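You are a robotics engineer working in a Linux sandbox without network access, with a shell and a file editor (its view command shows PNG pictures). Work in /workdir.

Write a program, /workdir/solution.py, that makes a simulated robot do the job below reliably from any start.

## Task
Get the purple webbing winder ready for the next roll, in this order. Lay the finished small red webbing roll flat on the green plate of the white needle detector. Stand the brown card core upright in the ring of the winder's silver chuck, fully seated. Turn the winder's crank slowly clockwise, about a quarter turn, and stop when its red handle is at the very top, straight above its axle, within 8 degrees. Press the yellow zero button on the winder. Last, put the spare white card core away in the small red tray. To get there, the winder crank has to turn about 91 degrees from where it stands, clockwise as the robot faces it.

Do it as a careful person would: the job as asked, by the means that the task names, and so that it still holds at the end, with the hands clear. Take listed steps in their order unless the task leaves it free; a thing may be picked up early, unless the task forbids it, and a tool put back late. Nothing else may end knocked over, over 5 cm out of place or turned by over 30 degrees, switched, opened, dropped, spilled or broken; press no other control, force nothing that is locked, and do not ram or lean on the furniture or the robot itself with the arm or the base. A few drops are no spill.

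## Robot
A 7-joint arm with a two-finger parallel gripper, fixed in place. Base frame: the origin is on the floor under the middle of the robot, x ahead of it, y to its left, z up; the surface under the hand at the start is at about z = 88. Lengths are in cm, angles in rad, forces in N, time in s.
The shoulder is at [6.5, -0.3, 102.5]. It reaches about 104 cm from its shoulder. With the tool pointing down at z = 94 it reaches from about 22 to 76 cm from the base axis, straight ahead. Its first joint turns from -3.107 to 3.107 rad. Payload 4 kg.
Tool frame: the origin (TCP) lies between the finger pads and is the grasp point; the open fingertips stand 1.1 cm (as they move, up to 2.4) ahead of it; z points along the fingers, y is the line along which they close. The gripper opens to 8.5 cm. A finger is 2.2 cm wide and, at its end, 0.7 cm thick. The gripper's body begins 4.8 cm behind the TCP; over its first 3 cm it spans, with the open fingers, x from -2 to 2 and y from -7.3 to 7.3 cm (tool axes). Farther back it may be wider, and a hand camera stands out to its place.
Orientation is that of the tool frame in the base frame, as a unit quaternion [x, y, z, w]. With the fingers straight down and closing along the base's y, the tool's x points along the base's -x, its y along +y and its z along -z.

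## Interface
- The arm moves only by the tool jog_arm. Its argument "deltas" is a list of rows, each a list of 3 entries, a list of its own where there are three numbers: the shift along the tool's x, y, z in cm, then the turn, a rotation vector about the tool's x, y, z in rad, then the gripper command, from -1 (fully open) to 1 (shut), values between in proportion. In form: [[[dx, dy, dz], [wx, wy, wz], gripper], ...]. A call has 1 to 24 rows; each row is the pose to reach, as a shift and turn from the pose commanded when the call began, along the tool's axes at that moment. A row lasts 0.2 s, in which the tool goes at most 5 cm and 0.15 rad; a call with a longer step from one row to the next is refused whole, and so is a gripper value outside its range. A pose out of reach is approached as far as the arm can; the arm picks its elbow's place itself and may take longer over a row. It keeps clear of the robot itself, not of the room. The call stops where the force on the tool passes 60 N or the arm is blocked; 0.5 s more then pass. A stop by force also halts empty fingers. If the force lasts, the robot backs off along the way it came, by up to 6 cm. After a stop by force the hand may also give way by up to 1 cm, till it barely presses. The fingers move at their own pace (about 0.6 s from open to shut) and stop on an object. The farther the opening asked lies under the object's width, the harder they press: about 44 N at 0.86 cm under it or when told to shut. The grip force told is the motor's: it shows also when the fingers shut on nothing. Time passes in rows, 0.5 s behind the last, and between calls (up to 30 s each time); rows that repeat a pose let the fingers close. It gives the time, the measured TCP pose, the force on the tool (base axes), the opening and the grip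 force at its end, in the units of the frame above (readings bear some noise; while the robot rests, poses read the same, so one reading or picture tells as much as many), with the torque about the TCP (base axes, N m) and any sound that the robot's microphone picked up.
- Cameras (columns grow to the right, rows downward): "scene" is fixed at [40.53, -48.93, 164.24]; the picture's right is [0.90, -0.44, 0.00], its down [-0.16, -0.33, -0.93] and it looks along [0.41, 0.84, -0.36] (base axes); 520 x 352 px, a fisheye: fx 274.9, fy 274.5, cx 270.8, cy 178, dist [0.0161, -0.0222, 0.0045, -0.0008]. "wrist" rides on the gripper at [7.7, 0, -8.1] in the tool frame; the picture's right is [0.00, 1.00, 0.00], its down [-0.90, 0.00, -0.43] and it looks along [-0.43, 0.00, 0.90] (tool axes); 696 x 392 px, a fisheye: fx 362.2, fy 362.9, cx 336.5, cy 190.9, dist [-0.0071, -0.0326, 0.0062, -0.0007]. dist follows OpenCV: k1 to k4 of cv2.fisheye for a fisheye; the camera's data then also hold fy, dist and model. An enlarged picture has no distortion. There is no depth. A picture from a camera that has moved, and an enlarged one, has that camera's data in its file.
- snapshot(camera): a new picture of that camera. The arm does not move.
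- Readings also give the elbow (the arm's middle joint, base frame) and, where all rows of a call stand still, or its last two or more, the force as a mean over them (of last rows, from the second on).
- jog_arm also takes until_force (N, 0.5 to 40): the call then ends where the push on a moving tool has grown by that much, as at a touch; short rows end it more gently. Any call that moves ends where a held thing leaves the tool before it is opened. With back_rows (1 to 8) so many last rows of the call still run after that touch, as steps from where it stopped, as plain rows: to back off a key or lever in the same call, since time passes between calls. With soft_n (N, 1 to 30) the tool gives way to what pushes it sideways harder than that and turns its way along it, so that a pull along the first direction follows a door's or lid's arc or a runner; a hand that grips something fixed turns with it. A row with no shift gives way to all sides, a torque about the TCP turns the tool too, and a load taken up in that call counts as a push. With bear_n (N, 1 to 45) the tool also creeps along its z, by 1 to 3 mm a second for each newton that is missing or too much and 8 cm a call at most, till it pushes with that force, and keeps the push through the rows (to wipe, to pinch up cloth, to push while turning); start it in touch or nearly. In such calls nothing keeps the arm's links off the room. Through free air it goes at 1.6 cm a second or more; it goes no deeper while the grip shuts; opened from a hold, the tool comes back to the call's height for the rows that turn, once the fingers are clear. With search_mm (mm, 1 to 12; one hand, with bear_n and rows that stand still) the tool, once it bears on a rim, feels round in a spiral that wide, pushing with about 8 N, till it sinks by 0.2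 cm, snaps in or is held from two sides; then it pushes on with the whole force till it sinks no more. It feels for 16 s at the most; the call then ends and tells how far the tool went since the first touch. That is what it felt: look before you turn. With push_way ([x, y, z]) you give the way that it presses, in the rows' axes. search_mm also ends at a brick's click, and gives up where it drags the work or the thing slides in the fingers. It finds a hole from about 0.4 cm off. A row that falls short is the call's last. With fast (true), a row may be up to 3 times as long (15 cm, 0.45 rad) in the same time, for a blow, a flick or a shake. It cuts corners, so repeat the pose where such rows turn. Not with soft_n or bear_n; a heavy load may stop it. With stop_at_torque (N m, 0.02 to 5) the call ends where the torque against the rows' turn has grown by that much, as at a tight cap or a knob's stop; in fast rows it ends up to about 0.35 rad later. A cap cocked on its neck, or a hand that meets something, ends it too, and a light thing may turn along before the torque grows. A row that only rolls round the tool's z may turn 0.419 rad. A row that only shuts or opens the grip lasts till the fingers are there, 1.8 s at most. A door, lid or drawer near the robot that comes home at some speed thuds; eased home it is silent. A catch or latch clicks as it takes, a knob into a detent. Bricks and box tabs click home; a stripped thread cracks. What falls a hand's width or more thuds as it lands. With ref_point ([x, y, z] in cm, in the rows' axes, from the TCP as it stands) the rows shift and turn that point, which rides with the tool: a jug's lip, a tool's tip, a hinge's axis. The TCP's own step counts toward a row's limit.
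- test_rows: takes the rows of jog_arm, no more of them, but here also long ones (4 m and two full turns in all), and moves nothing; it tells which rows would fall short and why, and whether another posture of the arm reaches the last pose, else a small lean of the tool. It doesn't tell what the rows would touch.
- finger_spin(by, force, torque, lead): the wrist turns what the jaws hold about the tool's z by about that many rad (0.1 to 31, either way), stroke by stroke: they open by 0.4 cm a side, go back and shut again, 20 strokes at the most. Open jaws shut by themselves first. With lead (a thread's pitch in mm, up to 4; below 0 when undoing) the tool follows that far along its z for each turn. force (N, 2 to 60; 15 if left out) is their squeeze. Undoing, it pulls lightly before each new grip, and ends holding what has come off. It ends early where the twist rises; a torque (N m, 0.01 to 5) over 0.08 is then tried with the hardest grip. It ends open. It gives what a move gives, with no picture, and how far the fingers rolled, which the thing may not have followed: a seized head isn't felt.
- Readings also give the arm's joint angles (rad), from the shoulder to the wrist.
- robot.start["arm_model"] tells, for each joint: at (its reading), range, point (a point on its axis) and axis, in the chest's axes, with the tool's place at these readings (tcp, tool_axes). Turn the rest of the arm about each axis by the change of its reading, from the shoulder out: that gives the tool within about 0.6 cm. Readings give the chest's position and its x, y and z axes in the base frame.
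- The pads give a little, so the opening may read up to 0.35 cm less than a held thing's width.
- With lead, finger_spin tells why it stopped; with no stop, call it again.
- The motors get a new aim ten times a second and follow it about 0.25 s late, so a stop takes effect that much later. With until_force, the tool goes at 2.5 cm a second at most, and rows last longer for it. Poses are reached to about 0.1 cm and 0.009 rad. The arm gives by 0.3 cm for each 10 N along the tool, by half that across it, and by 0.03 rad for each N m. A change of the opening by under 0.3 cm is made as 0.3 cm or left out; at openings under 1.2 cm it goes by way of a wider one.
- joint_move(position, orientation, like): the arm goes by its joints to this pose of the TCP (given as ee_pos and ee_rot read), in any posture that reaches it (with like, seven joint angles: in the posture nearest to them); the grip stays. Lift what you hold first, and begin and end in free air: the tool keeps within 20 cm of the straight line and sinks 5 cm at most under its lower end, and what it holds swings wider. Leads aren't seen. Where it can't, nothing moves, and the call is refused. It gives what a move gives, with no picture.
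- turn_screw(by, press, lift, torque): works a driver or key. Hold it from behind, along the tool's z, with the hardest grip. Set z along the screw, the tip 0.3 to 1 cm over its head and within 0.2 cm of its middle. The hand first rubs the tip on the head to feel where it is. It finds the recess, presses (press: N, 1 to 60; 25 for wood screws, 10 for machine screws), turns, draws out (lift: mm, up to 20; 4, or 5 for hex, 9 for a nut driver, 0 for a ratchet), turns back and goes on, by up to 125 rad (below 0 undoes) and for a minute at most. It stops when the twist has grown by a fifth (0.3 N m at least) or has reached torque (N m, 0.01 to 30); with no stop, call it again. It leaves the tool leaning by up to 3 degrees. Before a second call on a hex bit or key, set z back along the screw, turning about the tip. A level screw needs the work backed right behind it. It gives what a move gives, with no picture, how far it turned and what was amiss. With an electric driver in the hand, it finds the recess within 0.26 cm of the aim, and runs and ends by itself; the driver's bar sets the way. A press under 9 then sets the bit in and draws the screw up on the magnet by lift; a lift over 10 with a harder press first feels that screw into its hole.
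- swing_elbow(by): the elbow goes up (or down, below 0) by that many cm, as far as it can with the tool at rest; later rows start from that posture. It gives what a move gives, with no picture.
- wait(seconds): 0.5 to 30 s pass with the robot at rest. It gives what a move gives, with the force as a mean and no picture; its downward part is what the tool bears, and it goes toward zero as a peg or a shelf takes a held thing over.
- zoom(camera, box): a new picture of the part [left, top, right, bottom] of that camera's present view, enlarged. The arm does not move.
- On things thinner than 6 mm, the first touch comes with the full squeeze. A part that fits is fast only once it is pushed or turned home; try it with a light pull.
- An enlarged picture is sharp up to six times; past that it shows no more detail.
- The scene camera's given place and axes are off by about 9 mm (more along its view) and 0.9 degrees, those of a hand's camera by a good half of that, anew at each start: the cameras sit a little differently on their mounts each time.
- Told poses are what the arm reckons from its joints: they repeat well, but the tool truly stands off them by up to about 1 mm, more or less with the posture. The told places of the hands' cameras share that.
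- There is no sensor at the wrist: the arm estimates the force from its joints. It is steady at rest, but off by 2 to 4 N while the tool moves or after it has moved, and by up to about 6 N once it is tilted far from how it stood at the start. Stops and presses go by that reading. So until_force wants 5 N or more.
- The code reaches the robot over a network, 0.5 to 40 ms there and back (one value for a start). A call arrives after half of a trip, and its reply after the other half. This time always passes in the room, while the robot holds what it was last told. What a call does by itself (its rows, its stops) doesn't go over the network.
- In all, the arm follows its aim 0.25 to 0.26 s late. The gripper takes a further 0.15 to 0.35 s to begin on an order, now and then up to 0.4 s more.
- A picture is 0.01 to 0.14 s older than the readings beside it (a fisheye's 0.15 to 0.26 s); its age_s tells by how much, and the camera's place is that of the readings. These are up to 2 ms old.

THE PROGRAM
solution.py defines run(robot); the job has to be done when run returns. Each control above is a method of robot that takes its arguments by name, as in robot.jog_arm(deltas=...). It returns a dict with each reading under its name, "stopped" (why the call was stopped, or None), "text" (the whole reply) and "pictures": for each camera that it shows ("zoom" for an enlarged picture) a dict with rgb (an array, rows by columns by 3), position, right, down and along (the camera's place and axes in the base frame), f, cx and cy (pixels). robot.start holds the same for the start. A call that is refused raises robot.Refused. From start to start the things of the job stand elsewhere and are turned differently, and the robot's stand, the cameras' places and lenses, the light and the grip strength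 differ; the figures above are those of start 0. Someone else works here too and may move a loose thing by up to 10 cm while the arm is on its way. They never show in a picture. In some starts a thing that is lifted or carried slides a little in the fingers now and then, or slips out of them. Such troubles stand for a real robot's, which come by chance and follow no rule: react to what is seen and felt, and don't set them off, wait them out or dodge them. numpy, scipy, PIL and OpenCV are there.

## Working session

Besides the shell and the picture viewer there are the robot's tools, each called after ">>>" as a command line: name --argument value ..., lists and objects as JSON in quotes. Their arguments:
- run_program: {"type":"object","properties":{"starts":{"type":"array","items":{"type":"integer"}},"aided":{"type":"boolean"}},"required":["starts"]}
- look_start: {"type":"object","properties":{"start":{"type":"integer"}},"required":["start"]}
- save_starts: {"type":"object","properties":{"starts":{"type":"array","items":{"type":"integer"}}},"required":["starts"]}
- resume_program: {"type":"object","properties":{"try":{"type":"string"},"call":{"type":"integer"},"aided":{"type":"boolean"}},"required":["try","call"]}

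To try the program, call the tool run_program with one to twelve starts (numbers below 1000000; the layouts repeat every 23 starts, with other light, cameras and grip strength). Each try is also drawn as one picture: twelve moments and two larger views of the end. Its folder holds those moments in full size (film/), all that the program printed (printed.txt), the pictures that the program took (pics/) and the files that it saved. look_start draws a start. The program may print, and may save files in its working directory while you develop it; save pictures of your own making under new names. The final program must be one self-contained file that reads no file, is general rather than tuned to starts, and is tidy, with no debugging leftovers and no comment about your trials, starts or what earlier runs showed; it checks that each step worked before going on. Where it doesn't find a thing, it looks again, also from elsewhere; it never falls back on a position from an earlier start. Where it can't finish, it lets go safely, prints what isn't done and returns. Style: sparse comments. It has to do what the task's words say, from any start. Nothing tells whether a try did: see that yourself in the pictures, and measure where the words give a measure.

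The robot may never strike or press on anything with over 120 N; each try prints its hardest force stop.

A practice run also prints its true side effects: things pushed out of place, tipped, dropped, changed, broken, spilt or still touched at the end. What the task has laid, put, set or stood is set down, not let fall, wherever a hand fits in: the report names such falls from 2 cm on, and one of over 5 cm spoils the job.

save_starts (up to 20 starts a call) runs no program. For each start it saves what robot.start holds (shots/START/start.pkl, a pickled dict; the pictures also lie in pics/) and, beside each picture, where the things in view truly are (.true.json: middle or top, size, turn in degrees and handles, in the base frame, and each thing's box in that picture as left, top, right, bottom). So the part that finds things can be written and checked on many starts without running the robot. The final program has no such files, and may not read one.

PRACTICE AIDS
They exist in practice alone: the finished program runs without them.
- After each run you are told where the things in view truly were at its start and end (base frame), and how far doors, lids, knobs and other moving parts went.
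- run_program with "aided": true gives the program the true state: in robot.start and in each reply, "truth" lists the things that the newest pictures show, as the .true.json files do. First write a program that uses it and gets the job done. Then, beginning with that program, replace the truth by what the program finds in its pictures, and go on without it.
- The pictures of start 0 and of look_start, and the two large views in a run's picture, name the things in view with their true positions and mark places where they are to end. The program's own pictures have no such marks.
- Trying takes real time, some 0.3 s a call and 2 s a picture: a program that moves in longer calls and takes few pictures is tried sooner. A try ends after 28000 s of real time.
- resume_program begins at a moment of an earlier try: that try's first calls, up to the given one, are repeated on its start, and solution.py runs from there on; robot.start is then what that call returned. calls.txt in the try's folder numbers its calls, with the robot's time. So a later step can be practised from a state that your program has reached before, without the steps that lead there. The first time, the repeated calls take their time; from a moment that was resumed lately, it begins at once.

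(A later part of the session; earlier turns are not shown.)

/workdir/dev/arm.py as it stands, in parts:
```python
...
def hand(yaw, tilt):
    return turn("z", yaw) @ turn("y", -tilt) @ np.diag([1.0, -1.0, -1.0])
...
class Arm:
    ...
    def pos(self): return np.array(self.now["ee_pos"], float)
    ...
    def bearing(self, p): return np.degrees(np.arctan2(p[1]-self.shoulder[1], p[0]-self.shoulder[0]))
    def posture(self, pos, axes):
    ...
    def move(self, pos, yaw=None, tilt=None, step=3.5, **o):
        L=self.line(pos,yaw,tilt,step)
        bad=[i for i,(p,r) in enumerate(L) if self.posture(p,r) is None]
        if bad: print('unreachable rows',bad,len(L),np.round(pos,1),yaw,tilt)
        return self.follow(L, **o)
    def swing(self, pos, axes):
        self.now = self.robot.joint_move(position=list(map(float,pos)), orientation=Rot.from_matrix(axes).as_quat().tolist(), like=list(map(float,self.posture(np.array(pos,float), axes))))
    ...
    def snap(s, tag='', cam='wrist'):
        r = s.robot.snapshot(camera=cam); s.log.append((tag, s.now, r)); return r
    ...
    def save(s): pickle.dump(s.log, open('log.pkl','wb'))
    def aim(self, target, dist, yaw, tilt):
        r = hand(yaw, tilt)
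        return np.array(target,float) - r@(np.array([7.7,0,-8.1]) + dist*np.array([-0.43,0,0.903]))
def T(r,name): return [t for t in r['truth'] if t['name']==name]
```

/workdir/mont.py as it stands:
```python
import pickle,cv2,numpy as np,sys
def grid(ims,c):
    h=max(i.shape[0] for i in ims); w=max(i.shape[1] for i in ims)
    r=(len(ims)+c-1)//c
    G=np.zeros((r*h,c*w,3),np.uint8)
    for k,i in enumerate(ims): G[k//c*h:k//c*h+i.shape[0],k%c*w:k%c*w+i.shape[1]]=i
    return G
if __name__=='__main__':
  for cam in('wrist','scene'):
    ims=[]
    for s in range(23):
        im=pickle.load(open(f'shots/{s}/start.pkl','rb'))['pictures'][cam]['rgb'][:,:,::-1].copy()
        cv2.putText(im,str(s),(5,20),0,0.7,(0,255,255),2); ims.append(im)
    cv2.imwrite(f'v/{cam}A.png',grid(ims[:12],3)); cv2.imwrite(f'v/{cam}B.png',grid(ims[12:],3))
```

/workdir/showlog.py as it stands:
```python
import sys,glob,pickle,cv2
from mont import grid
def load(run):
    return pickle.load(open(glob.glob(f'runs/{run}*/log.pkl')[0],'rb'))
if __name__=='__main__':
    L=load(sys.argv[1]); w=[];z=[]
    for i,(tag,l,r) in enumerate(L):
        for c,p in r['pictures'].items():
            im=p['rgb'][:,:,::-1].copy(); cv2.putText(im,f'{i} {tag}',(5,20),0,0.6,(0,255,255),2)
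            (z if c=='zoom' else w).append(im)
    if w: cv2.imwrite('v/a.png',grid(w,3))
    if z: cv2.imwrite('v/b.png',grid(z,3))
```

>>> run_program --starts '[1,2,3,6,14,19]' --aided true

```text
start 1: the program ran to its end; ended at 46 s after 39 calls; force stops 0; side effects: webbing is still touched; webbing doesn't lie flat; picture: runs/008_start1/film.png
truly, at the start (base frame, cm): small webbing roll middle [60.8, 22.0, 101.8], turned 179.0 degrees; needle detector plate top [76.8, -23.0, 94.3], turned -90.0 degrees; card core middle [33.2, 39.5, 90.7], turned -131.0 degrees; winder chuck top [60.8, 22.0, 99.4], turned -1.0 degrees; winder crank middle [49.1, 26.0, 97.4], turned to 88.9 degrees (shut 0.0, open 360.0); webbing winder zero button middle [75.8, 22.0, 104.5], slid to -0.0 (shut 0.0, open 0.4); card core middle [54.4, 40.8, 90.7], turned -68.0 degrees; red tray middle [43.8, -22.5, 90.7], turned -113.0 degrees; winder chuck middle [60.8, 22.0, 99.5], turned to 88.9 degrees (shut 0.0, open 360.0)
truly, at the end (base frame, cm): small webbing roll middle [55.4, 39.6, 111.7], turned 129.0 degrees; needle detector plate top [76.8, -23.0, 94.3], turned -90.0 degrees; card core middle [33.2, 39.5, 90.7], turned -131.0 degrees; winder crank middle [49.1, 26.0, 97.4], turned to 88.8 degrees (shut 0.0, open 360.0); webbing winder zero button middle [75.8, 22.0, 104.5], slid to -0.0 (shut 0.0, open 0.4); card core middle [54.4, 40.8, 90.7], turned -68.0 degrees; red tray middle [43.8, -22.5, 90.7], turned -113.0 degrees; counting scale sample button middle [63.8, 47.5, 92.9], slid to -0.0 (shut 0.0, open 0.4); winder chuck middle [60.8, 22.0, 99.5], turned to 88.8 degrees (shut 0.0, open 360.0); sample size dial middle [64.0, 56.0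, 93.6], turned to 0.0 degrees (shut 0.0, open 140.0); strap slider middle [46.4, 56.2, 88.8], turned -93.0 degrees; strap slider middle [41.8, 56.2, 88.8], turned -97.0 degrees; counting scale power switch middle [63.8, 63.5, 93.6], turned to 0.0 degrees (shut 0.0, open 90.0); strap slider middle [46.4, 62.0, 88.8], turned -85.0 degrees; strap slider middle [37.2, 56.2, 88.8], turned -92.0 degrees; strap slider middle [41.8, 62.0, 88.8], turned -94.0 degrees
truly, parts that move: winder crank turns from 0 (shut) to 360 (open) degrees: 88.9 at the start, 88.8 to 88.9 on the way, 88.8 at the end; webbing winder zero button slides from 0 (shut) to 4 (open) mm: -0 at the start, -0 to -0 on the way, -0 at the end; winder chuck turns from 0 (shut) to 360 (open) degrees: 88.9 at the start, 88.8 to 88.9 on the way, 88.8 at the end; counting scale sample button slides from 0 (shut) to 4 (open) mm: -0 at the start, -0 to -0 on the way, -0 at the end; sample size dial turns from 0 (shut) to 140 (open) degrees: 0 at the start, 0 to 0 on the way, 0 at the end; supply platter turns from 0 (shut) to 360 (open) degrees: -0 at the start, -0 to -0 on the way, -0 at the end; needle detector power switch turns from 0 (shut) to 90 (open) degrees: 0 at the start, 0 to 0 on the way, 0 at the end; counting scale power switch turns from 0 (shut) to 90 (open) degrees: 0 at the start, 0 to 0 on the way, 0 at the end
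STOP 19.0 [57.5, 18.53, 106.53] 3.92 stopped in row 6: the arm was blocked; the commanded pose is now the measured one []
LOST [('small webbing roll', [61.2, 19.4, 113.2], 25), ('card core', [33.2, 39.5, 90.7], 0), ('card core', [54.4, 40.8, 90.7], 0)]
small webbing roll [([-0.1, 3.5, 1.3], 0, 3.88), ([-0.1, 3.5, 1.3], 0, 3.88), ([-0.0, 3.5, 1.3], 13, 3.92)]
MISS 3.88
MISS 3.88

start 2: the program ran to its end; ended at 69 s after 61 calls; force stops 0; side effects: none; picture: runs/008_start2/film.png
truly, at the start (base frame, cm): small webbing roll middle [55.8, 32.0, 101.8], turned 179.0 degrees; needle detector plate top [71.8, -13.0, 94.3], turned -90.0 degrees; card core middle [47.6, 53.9, 90.7], turned 170.0 degrees; winder crank middle [44.1, 36.0, 97.4], turned to 88.9 degrees (shut 0.0, open 360.0); webbing winder zero button middle [70.8, 32.0, 104.5], slid to -0.0 (shut 0.0, open 0.4); card core middle [28.5, 48.0, 90.7], turned -151.0 degrees; red tray middle [35.3, 6.0, 90.7], turned -60.0 degrees; winder chuck middle [55.8, 32.0, 99.5], turned to 88.9 degrees (shut 0.0, open 360.0)
truly, at the end (base frame, cm): small webbing roll middle [66.9, -5.0, 95.5], turned 179.0 degrees; needle detector plate top [71.8, -13.0, 94.3], turned -90.0 degrees; card core middle [55.8, 32.1, 102.1], turned 175.0 degrees; winder chuck top [55.8, 32.0, 99.4], turned -1.0 degrees; winder crank middle [44.1, 36.0, 97.4], turned to 88.6 degrees (shut 0.0, open 360.0); card core middle [35.4, 6.1, 91.1], turned -151.0 degrees; red tray middle [35.3, 6.0, 90.7], turned -60.0 degrees; winder chuck middle [55.8, 32.0, 99.5], turned to 88.6 degrees (shut 0.0, open 360.0)
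truly, parts that move: winder crank turns from 0 (shut) to 360 (open) degrees: 88.9 at the start, 88.6 to 88.9 on the way, 88.6 at the end; webbing winder zero button slides from 0 (shut) to 4 (open) mm: -0 at the start, -0 to -0 on the way, -0 at the end; winder chuck turns from 0 (shut) to 360 (open) degrees: 88.9 at the start, 88.6 to 88.9 on the way, 88.6 at the end; sample size dial turns from 0 (shut) to 140 (open) degrees: 0 at the start, 0 to 0 on the way, 0 at the end; supply platter turns from 0 (shut) to 360 (open) degrees: -0 at the start, -0 to -0 on the way, -0 at the end; winder chuck turns from 0 (shut) to 360 (open) degrees: 88.9 at the start, 88.6 to 88.9 on the way, 88.6 at the end; counting scale sample button slides from 0 (shut) to 4 (open) mm: -0 at the start, -0 to -0 on the way, -0 at the end; needle detector power switch turns from 0 (shut) to 90 (open) degrees: 0 at the start, 0 to 0 on the way, 0 at the end
unreachable rows [17] 18 [ 47.6  53.9 122. ] 52.3390534320803 25

start 3: the program ran to its end; ended at 72 s after 61 calls; force stops 0; side effects: none; picture: runs/008_start3/film.png
truly, at the start (base frame, cm): small webbing roll middle [50.8, 27.0, 101.8], turned 179.0 degrees; needle detector plate top [66.8, -18.0, 94.3], turned -90.0 degrees; card core middle [28.4, 52.7, 90.7], turned 38.0 degrees; winder chuck top [50.8, 27.0, 99.4], turned -1.0 degrees; winder crank middle [39.1, 31.0, 97.4], turned to 88.9 degrees (shut 0.0, open 360.0); webbing winder zero button middle [65.8, 27.0, 104.5], slid to -0.0 (shut 0.0, open 0.4); card core middle [30.9, 32.2, 90.7], turned 166.0 degrees; red tray middle [38.4, -6.2, 90.7], turned -131.0 degrees; winder chuck middle [50.8, 27.0, 99.5], turned to 88.9 degrees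 (shut 0.0, open 360.0)
truly, at the end (base frame, cm): small webbing roll middle [61.8, -9.9, 95.5], turned 180.0 degrees; needle detector plate top [66.8, -18.0, 94.3], turned -90.0 degrees; card core middle [50.7, 26.9, 102.1], turned 107.0 degrees; winder chuck top [50.8, 27.0, 99.4], turned 67.0 degrees; winder crank middle [39.1, 28.5, 101.2], turned to 157.2 degrees (shut 0.0, open 360.0); webbing winder zero button middle [65.8, 27.0, 104.5], slid to -0.0 (shut 0.0, open 0.4); card core middle [38.8, -5.6, 91.1], turned 163.0 degrees; red tray middle [38.1, -6.0, 90.7], turned -130.0 degrees; winder chuck middle [50.8, 27.0, 99.5], turned to 157.2 degrees (shut 0.0, open 360.0); detector test card middle [41.8, -39.0, 88.4], turned -90.0 degrees; needle detector power switch middle [80.7, -2.0, 101.5], turned to 0.0 degrees (shut 0.0, open 90.0); detector gain dial middle [80.6, -10.5, 101.5], turned to 0.0 degrees (shut 0.0, open 140.0)
truly, parts that move: winder crank turns from 0 (shut) to 360 (open) degrees: 88.9 at the start, 61.7 to 157.2 on the way, 157.2 at the end; webbing winder zero button slides from 0 (shut) to 4 (open) mm: -0 at the start, -0 to -0 on the way, -0 at the end; winder chuck turns from 0 (shut) to 360 (open) degrees: 88.9 at the start, 61.7 to 157.2 on the way, 157.2 at the end; counting scale sample button slides from 0 (shut) to 4 (open) mm: -0 at the start, -0 to -0 on the way, -0 at the end; sample size dial turns from 0 (shut) to 140 (open) degrees: 0 at the start, 0 to 0 on the way, 0 at the end; supply platter turns from 0 (shut) to 360 (open) degrees: -0 at the start, -0 to -0 on the way, -0 at the end; needle detector power switch turns from 0 (shut) to 90 (open) degrees: 0 at the start, 0 to 0 on the way, 0 at the end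; detector gain dial turns from 0 (shut) to 140 (open) degrees: 0 at the start, 0 to 0 on the way, 0 at the end
card core [([-0.3, 2.1, 2.3], 1, 0.86), ([-0.2, 2.1, 2.3], 1, 0.86), ([0.0, 2.2, 2.4], 9, 0.72), ([0.0, 2.2, 2.4], 9, 0.68), ([0.0, 2.2, 2.4], 9, 0.68)]

start 6: the program ran to its end; ended at 45 s after 39 calls; force stops 0; side effects: webbing is still touched; webbing doesn't lie flat; picture: runs/008_start6/film.png
truly, at the start (base frame, cm): small webbing roll middle [60.8, 27.0, 101.8], turned 179.0 degrees; needle detector plate top [76.8, -18.0, 94.3], turned -90.0 degrees; card core middle [43.0, 48.3, 90.7], turned -27.0 degrees; winder chuck top [60.8, 27.0, 99.4], turned -1.0 degrees; winder crank middle [49.1, 31.0, 97.4], turned to 88.9 degrees (shut 0.0, open 360.0); card core middle [54.7, 49.4, 90.7], turned 30.0 degrees; red tray middle [36.7, -18.6, 90.7], turned -161.0 degrees
truly, at the end (base frame, cm): small webbing roll middle [55.7, 48.4, 107.2], turned 137.0 degrees; needle detector plate top [76.8, -18.0, 94.3], turned -90.0 degrees; card core middle [43.0, 48.3, 90.7], turned -27.0 degrees; winder chuck top [60.8, 27.0, 99.4], turned -1.0 degrees; winder crank middle [49.1, 31.0, 97.4], turned to 88.8 degrees (shut 0.0, open 360.0); webbing winder zero button middle [75.8, 27.0, 104.5], slid to -0.0 (shut 0.0, open 0.4); card core middle [54.7, 49.4, 90.7], turned 30.0 degrees; red tray middle [36.7, -18.6, 90.7], turned -161.0 degrees; counting scale sample button middle [63.8, 52.5, 92.9], slid to -0.0 (shut 0.0, open 0.4); sample size dial middle [64.0, 61.0, 93.6], turned to 0.0 degrees (shut 0.0, open 140.0); strap slider middle [46.4, 61.2, 88.8], turned -93.0 degrees; strap slider middle [41.8,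 61.2, 88.8], turned -97.0 degrees; counting scale power switch middle [63.8, 68.5, 93.6], turned to 0.0 degrees (shut 0.0, open 90.0); strap slider middle [46.4, 67.0, 88.8], turned -85.0 degrees; winder chuck middle [60.8, 27.0, 99.5], turned to 88.8 degrees (shut 0.0, open 360.0); strap slider middle [37.2, 61.2, 88.8], turned -92.0 degrees
truly, parts that move: winder crank turns from 0 (shut) to 360 (open) degrees: 88.9 at the start, 88.8 to 88.9 on the way, 88.8 at the end; winder chuck turns from 0 (shut) to 360 (open) degrees: 88.9 at the start, 88.8 to 88.9 on the way, 88.8 at the end; counting scale sample button slides from 0 (shut) to 4 (open) mm: -0 at the start, -0 to -0 on the way, -0 at the end; sample size dial turns from 0 (shut) to 140 (open) degrees: 0 at the start, 0 to 0 on the way, 0 at the end; supply platter turns from 0 (shut) to 360 (open) degrees: -0 at the start, -0 to -0 on the way, -0 at the end; webbing winder zero button slides from 0 (shut) to 4 (open) mm: -0 at the start, -0 to -0 on the way, -0 at the end; counting scale power switch turns from 0 (shut) to 90 (open) degrees: 0 at the start, 0 to 0 on the way, 0 at the end; needle detector power switch turns from 0 (shut) to 90 (open) degrees: 0 at the start, 0 to 0 on the way, 0 at the end
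STOP 17.5 [57.32, 22.89, 106.51] 3.87 stopped in row 6: the arm was blocked; the commanded pose is now the measured one []
LOST [('small webbing roll', [61.0, 24.0, 113.2], 25), ('card core', [43.0, 48.3, 90.7], 0), ('card core', [54.7, 49.4, 90.7], 0)]
small webbing roll [([0.0, 3.5, 1.3], 0, 3.87), ([0.1, 3.5, 1.4], 0, 3.87), ([0.2, 3.5, 1.4], 13, 3.87)]
MISS 3.84
unreachable rows [4] 5 [ 54.7  49.4 122. ] 45.42648257950237 25
MISS 3.84
unreachable rows [3, 4] 5 [ 53.1  50.8 113.1] None None

start 14: the program ran to its end; ended at 62 s after 51 calls; force stops 0; side effects: none; picture: runs/008_start14/film.png
truly, at the start (base frame, cm): small webbing roll middle [55.8, 27.0, 101.8], turned 179.0 degrees; needle detector plate top [71.8, -18.0, 94.3], turned -90.0 degrees; card core middle [28.3, 36.2, 90.7], turned 161.0 degrees; winder chuck top [55.8, 27.0, 99.4], turned -1.0 degrees; winder crank middle [44.1, 31.0, 97.4], turned to 88.9 degrees (shut 0.0, open 360.0); webbing winder zero button middle [70.8, 27.0, 104.5], slid to -0.0 (shut 0.0, open 0.4); card core middle [44.4, 49.3, 90.7], turned -173.0 degrees; red tray middle [38.9, -2.4, 90.7], turned 98.0 degrees; winder chuck middle [55.8, 27.0, 99.5], turned to 88.9 degrees (shut 0.0, open 360.0)
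truly, at the end (base frame, cm): small webbing roll middle [66.8, -10.0, 95.5], turned 179.0 degrees; needle detector plate top [71.8, -18.0, 94.3], turned -90.0 degrees; card core middle [32.8, 32.3, 90.7], turned 168.0 degrees; winder chuck top [55.8, 27.0, 99.4], turned -1.0 degrees; winder crank middle [44.1, 31.0, 97.4], turned to 88.7 degrees (shut 0.0, open 360.0); webbing winder zero button middle [70.8, 27.0, 104.5], slid to -0.0 (shut 0.0, open 0.4); card core middle [38.9, -2.3, 91.1], turned -172.0 degrees; red tray middle [38.9, -2.4, 90.7], turned 98.0 degrees; winder chuck middle [55.8, 27.0, 99.5], turned to 88.7 degrees (shut 0.0, open 360.0); detector test card middle [42.4, -39.0, 88.4], turned -90.0 degrees
truly, parts that move: winder crank turns from 0 (shut) to 360 (open) degrees: 88.9 at the start, 88.7 to 88.9 on the way, 88.7 at the end; webbing winder zero button slides from 0 (shut) to 4 (open) mm: -0 at the start, -0 to -0 on the way, -0 at the end; winder chuck turns from 0 (shut) to 360 (open) degrees: 88.9 at the start, 88.7 to 88.9 on the way, 88.7 at the end; counting scale sample button slides from 0 (shut) to 4 (open) mm: -0 at the start, -0 to -0 on the way, -0 at the end; sample size dial turns from 0 (shut) to 140 (open) degrees: 0 at the start, 0 to 0 on the way, 0 at the end; supply platter turns from 0 (shut) to 360 (open) degrees: -0 at the start, -0 to -0 on the way, -0 at the end; needle detector power switch turns from 0 (shut) to 90 (open) degrees: 0 at the start, 0 to 0 on the way, 0 at the end; detector gain dial turns from 0 (shut) to 140 (open) degrees: 0 at the start, 0 to 0 on the way, 0 at the end
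CORE MOVED 0 5 [28.3 36.2 90.7] [31.7, 33.0, 90.7]
MISS 0.0

start 19: the program ran to its end; ended at 71 s after 61 calls; force stops 0; side effects: none; picture: runs/008_start19/film.png
truly, at the start (base frame, cm): small webbing roll middle [60.8, 32.0, 101.8], turned 179.0 degrees; needle detector plate top [76.8, -13.0, 94.3], turned -90.0 degrees; card core middle [32.4, 54.0, 90.7], turned -168.0 degrees; winder chuck top [60.8, 32.0, 99.4], turned -1.0 degrees; winder crank middle [49.1, 36.0, 97.4], turned to 88.9 degrees (shut 0.0, open 360.0); webbing winder zero button middle [75.8, 32.0, 104.5], slid to -0.0 (shut 0.0, open 0.4); card core middle [42.9, 48.9, 90.7], turned -19.0 degrees; red tray middle [44.2, 13.0, 90.7], turned -172.0 degrees
truly, at the end (base frame, cm): small webbing roll middle [71.9, -5.0, 95.5], turned 179.0 degrees; needle detector plate top [76.8, -13.0, 94.3], turned -90.0 degrees; card core middle [60.8, 32.3, 102.1], turned -167.0 degrees; winder chuck top [60.8, 32.0, 99.4], turned -1.0 degrees; winder crank middle [49.1, 36.0, 97.4], turned to 88.7 degrees (shut 0.0, open 360.0); webbing winder zero button middle [75.8, 32.0, 104.5], slid to -0.0 (shut 0.0, open 0.4); card core middle [44.2, 12.8, 91.1], turned -24.0 degrees; red tray middle [44.2, 13.0, 90.7], turned -172.0 degrees; winder chuck middle [60.8, 32.0, 99.5], turned to 88.7 degrees (shut 0.0, open 360.0)
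truly, parts that move: winder crank turns from 0 (shut) to 360 (open) degrees: 88.9 at the start, 88.7 to 88.9 on the way, 88.7 at the end; webbing winder zero button slides from 0 (shut) to 4 (open) mm: -0 at the start, -0 to -0 on the way, -0 at the end; winder chuck turns from 0 (shut) to 360 (open) degrees: 88.9 at the start, 88.7 to 88.9 on the way, 88.7 at the end; counting scale sample button slides from 0 (shut) to 4 (open) mm: -0 at the start, -0 to -0 on the way, -0 at the end; sample size dial turns from 0 (shut) to 140 (open) degrees: 0 at the start, 0 to 0 on the way, 0 at the end; supply platter turns from 0 (shut) to 360 (open) degrees: -0 at the start, -0 to -0 on the way, -0 at the end; needle detector power switch turns from 0 (shut) to 90 (open) degrees: 0 at the start, 0 to 0 on the way, 0 at the end; detector gain dial turns from 0 (shut) to 140 (open) degrees: 0 at the start, 0 to 0 on the way, 0 at the end
unreachable rows [3] 4 [ 68.3  -5.  110. ] None None
unreachable rows [3] 4 [ 58.8  32.8 116.5] None None
```

```bash
cd /workdir
python3 - <<'E'
import cv2,glob
from showlog import load
from mont import grid
L=load('008_start6'); w=[]
for i,(tag,l,r) in enumerate(L[:5]):
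    print(tag,l['time_s'],l['ee_pos'],l['ee_rot'],l['wrist_force'],l['torque'],l['joint angles'])
    if i in (2,3): w.append(r['pictures']['wrist']['rgb'][:,:,::-1])
cv2.imwrite('v/a.png',grid(w,2))
E
```

```text
roll 11.5 [57.33, 26.96, 109.94] [0.708, 0.707, -0.003, -0.001] [-3.2, -0.4, 0.3] [-0.1, -0.38, -0.09] [0.489, 0.709, 0.021, 0.653, -0.012, 1.785, 1.093]
held 15.0 [57.3, 27.0, 103.23] [0.708, 0.706, 0.001, 0.0] [-0.5, 0.5, 0.3] [-0.13, -0.01, -0.09] [0.485, 0.681, 0.009, 0.922, -0.007, 1.538, 1.087]
held 15.9 [57.27, 27.03, 105.97] [0.708, 0.706, 0.001, -0.001] [-0.6, -1.0, -2.3] [0.1, -0.09, -0.07] [0.485, 0.682, 0.007, 0.831, -0.005, 1.627, 1.087]
held 17.5 [57.32, 22.89, 106.51] [0.667, 0.737, 0.051, -0.097] [-5.5, 0.1, -1.0] [0.0, -0.17, -0.12] [0.286, 0.628, -0.026, 0.937, -0.204, 1.587, 1.361]
lost 21.1 [57.55, 22.95, 114.47] [0.655, 0.724, 0.144, -0.16] [-0.5, -0.6, -2.9] [0.21, -0.02, -0.14] [0.143, 0.574, -0.098, 0.848, -0.379, 1.658, 1.401]
```

View /workdir/v/a.png

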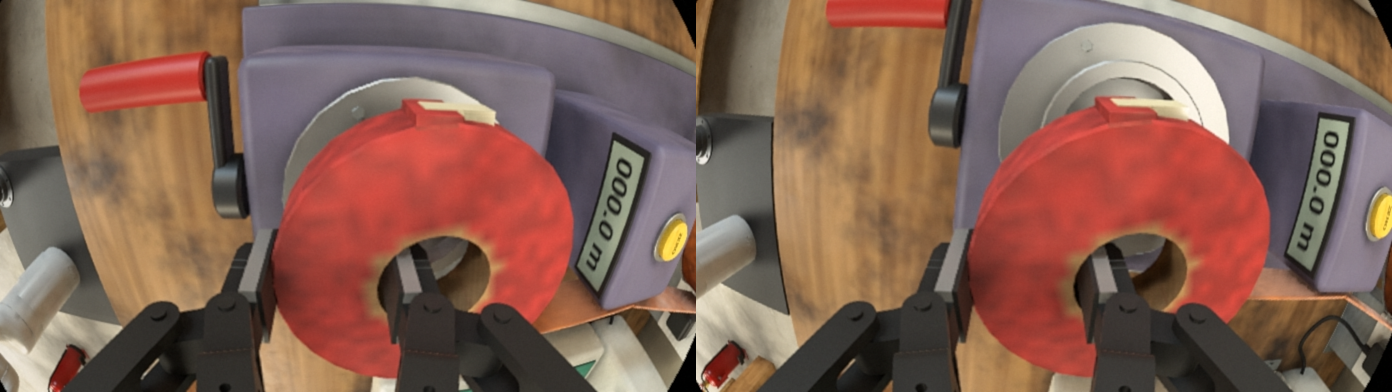

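```bash
cd /workdir
cat > dev/e6.py <<'E'
def run(robot):
    a = Arm(robot)
    a.show=lambda t:None
    try: job(a,robot)
    finally: a.save()
def job(a,robot):
    c = np.array(T(robot.start,'small webbing roll')[0]['centre']); c[2]=0
    if a.pos[2]<120: a.move(a.pos+[0,0,8])
    a.swing([40,10,134],hand(0,28)); a.snap('survey')
    t=c+[-12,8,88]; b=a.bearing(t)
    for d,yaw,tilt in ((42,b+70,18),(40,b-10,50),(42,b-80,18)):
        p=a.aim(t,d,yaw,tilt)
        while a.posture(p,hand(yaw,tilt)) is None: p=p-(p-a.shoulder)*[.03,.03,0]
        a.move(p,yaw,tilt); a.snap('cal')
E
cat dev/arm.py dev/e6.py > solution.py
```

```text
(no output)
```

>>> run_program --starts '[9,20,18]' --aided true

```text
start 9: the program ran to its end; ended at 21 s after 8 calls; force stops 0; side effects: none; picture: runs/009_start9/film.png
truly, at the start (base frame, cm): small webbing roll middle [60.8, 32.0, 101.8], turned 179.0 degrees; needle detector plate top [76.8, -13.0, 94.3], turned -90.0 degrees; card core middle [41.4, 36.4, 90.7], turned -134.0 degrees; winder chuck top [60.8, 32.0, 99.4], turned -1.0 degrees; winder crank middle [49.1, 36.0, 97.4], turned to 88.9 degrees (shut 0.0, open 360.0); webbing winder zero button middle [75.8, 32.0, 104.5], slid to -0.0 (shut 0.0, open 0.4); card core middle [42.6, 56.6, 90.7], turned -131.0 degrees; red tray middle [37.3, -6.6, 90.7], turned -33.0 degrees
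truly, at the end (base frame, cm): small webbing roll middle [60.8, 32.0, 101.8], turned 179.0 degrees; needle detector plate top [76.8, -13.0, 94.3], turned -90.0 degrees; card core middle [41.4, 36.4, 90.7], turned -134.0 degrees; winder chuck top [60.8, 32.0, 99.4], turned -1.0 degrees; winder crank middle [49.1, 36.0, 97.4], turned to 88.9 degrees (shut 0.0, open 360.0); webbing winder zero button middle [75.8, 32.0, 104.5], slid to -0.0 (shut 0.0, open 0.4); card core middle [42.6, 56.6, 90.7], turned -131.0 degrees; red tray middle [37.3, -6.6, 90.7], turned -33.0 degrees; winder chuck middle [60.8, 32.0, 99.5], turned to 88.9 degrees (shut 0.0, open 360.0); counting scale sample button middle [63.8, 57.5, 92.9], slid to -0.0 (shut 0.0, open 0.4); strap slider middle [46.4, 66.2, 88.8], turned -93.0 degrees; sample size dial middle [64.0, 66.0, 93.6], turned to 0.0 degrees (shut 0.0, open 140.0); strap slider middle [41.8, 66.2, 88.8], turned -97.0 degrees; strap slider middle [37.2, 66.2, 88.8], turned -92.0 degrees
truly, parts that move: winder crank turns from 0 (shut) to 360 (open) degrees: 88.9 at the start, 88.9 to 88.9 on the way, 88.9 at the end; webbing winder zero button slides from 0 (shut) to 4 (open) mm: -0 at the start, -0 to -0 on the way, -0 at the end; winder chuck turns from 0 (shut) to 360 (open) degrees: 88.9 at the start, 88.9 to 88.9 on the way, 88.9 at the end; counting scale sample button slides from 0 (shut) to 4 (open) mm: -0 at the start, -0 to -0 on the way, -0 at the end; sample size dial turns from 0 (shut) to 140 (open) degrees: 0 at the start, 0 to 0 on the way, 0 at the end

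start 20: the program ran to its end; ended at 21 s after 8 calls; force stops 0; side effects: none; picture: runs/009_start20/film.png
truly, at the start (base frame, cm): small webbing roll middle [55.8, 27.0, 101.8], turned 179.0 degrees; needle detector plate top [71.8, -18.0, 94.3], turned -90.0 degrees; card core middle [43.0, 26.8, 90.7], turned 132.0 degrees; winder chuck top [55.8, 27.0, 99.4], turned -1.0 degrees; winder crank middle [44.1, 31.0, 97.4], turned to 88.9 degrees (shut 0.0, open 360.0); webbing winder zero button middle [70.8, 27.0, 104.5], slid to -0.0 (shut 0.0, open 0.4); card core middle [30.3, 44.5, 90.7], turned -67.0 degrees; red tray middle [39.0, -13.4, 90.7], turned 168.0 degrees; winder chuck middle [55.8, 27.0, 99.5], turned to 88.9 degrees (shut 0.0, open 360.0)
truly, at the end (base frame, cm): small webbing roll middle [55.8, 27.0, 101.8], turned 179.0 degrees; needle detector plate top [71.8, -18.0, 94.3], turned -90.0 degrees; card core middle [43.0, 26.8, 90.7], turned 132.0 degrees; winder chuck top [55.8, 27.0, 99.4], turned -1.0 degrees; winder crank middle [44.1, 31.0, 97.4], turned to 88.9 degrees (shut 0.0, open 360.0); webbing winder zero button middle [70.8, 27.0, 104.5], slid to -0.0 (shut 0.0, open 0.4); card core middle [30.3, 44.5, 90.7], turned -67.0 degrees; red tray middle [39.0, -13.4, 90.7], turned 168.0 degrees; winder chuck middle [55.8, 27.0, 99.5], turned to 88.9 degrees (shut 0.0, open 360.0); counting scale sample button middle [58.8, 52.5, 92.9], slid to -0.0 (shut 0.0, open 0.4); sample size dial middle [59.0, 61.0, 93.6], turned to 0.0 degrees (shut 0.0, open 140.0); strap slider middle [36.8, 61.2, 88.8], turned -97.0 degrees; strap slider middle [32.2, 61.2, 88.8], turned -92.0 degrees; strap slider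 middle [41.4, 67.0, 88.8], turned -85.0 degrees
truly, parts that move: winder crank turns from 0 (shut) to 360 (open) degrees: 88.9 at the start, 88.9 to 88.9 on the way, 88.9 at the end; webbing winder zero button slides from 0 (shut) to 4 (open) mm: -0 at the start, -0 to -0 on the way, -0 at the end; winder chuck turns from 0 (shut) to 360 (open) degrees: 88.9 at the start, 88.9 to 88.9 on the way, 88.9 at the end; counting scale sample button slides from 0 (shut) to 4 (open) mm: -0 at the start, -0 to -0 on the way, -0 at the end; sample size dial turns from 0 (shut) to 140 (open) degrees: 0 at the start, 0 to 0 on the way, 0 at the end

start 18: the program ran to its end; ended at 23 s after 9 calls; force stops 0; side effects: none; picture: runs/009_start18/film.png
truly, at the start (base frame, cm): small webbing roll middle [60.8, 27.0, 101.8], turned 179.0 degrees; needle detector plate top [76.8, -18.0, 94.3], turned -90.0 degrees; card core middle [55.0, 56.7, 90.7], turned -28.0 degrees; winder chuck top [60.8, 27.0, 99.4], turned -1.0 degrees; winder crank middle [49.1, 31.0, 97.4], turned to 88.9 degrees (shut 0.0, open 360.0); webbing winder zero button middle [75.8, 27.0, 104.5], slid to -0.0 (shut 0.0, open 0.4); card core middle [49.5, 47.6, 90.7], turned 40.0 degrees; red tray middle [41.8, 22.0, 90.7], turned 109.0 degrees; winder chuck middle [60.8, 27.0, 99.5], turned to 88.9 degrees (shut 0.0, open 360.0); detector test card middle [38.6, -39.0, 88.4], turned -90.0 degrees
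truly, at the end (base frame, cm): small webbing roll middle [60.8, 27.0, 101.8], turned 179.0 degrees; needle detector plate top [76.8, -18.0, 94.3], turned -90.0 degrees; card core middle [55.0, 56.7, 90.7], turned -28.0 degrees; winder chuck top [60.8, 27.0, 99.4], turned -1.0 degrees; winder crank middle [49.1, 31.0, 97.4], turned to 88.9 degrees (shut 0.0, open 360.0); webbing winder zero button middle [75.8, 27.0, 104.5], slid to -0.0 (shut 0.0, open 0.4); card core middle [49.5, 47.6, 90.7], turned 40.0 degrees; red tray middle [41.8, 22.0, 90.7], turned 109.0 degrees; winder chuck middle [60.8, 27.0, 99.5], turned to 88.9 degrees (shut 0.0, open 360.0); counting scale sample button middle [63.8, 52.5, 92.9], slid to -0.0 (shut 0.0, open 0.4); sample size dial middle [64.0, 61.0, 93.6], turned to 0.0 degrees (shut 0.0, open 140.0); strap slider middle [46.4, 61.2, 88.8], turned -93.0 degrees; strap slider middle [41.8, 61.2, 88.8], turned -97.0 degrees; strap slider middle [37.2, 61.2, 88.8], turned -92.0 degrees
truly, parts that move: winder crank turns from 0 (shut) to 360 (open) degrees: 88.9 at the start, 88.9 to 88.9 on the way, 88.9 at the end; webbing winder zero button slides from 0 (shut) to 4 (open) mm: -0 at the start, -0 to -0 on the way, -0 at the end; winder chuck turns from 0 (shut) to 360 (open) degrees: 88.9 at the start, 88.9 to 88.9 on the way, 88.9 at the end; counting scale sample button slides from 0 (shut) to 4 (open) mm: -0 at the start, -0 to -0 on the way, -0 at the end; sample size dial turns from 0 (shut) to 140 (open) degrees: 0 at the start, 0 to 0 on the way, 0 at the end
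unreachable rows [0, 1, 2] 3 [ 37.3  -1.5 120.9] None None
```

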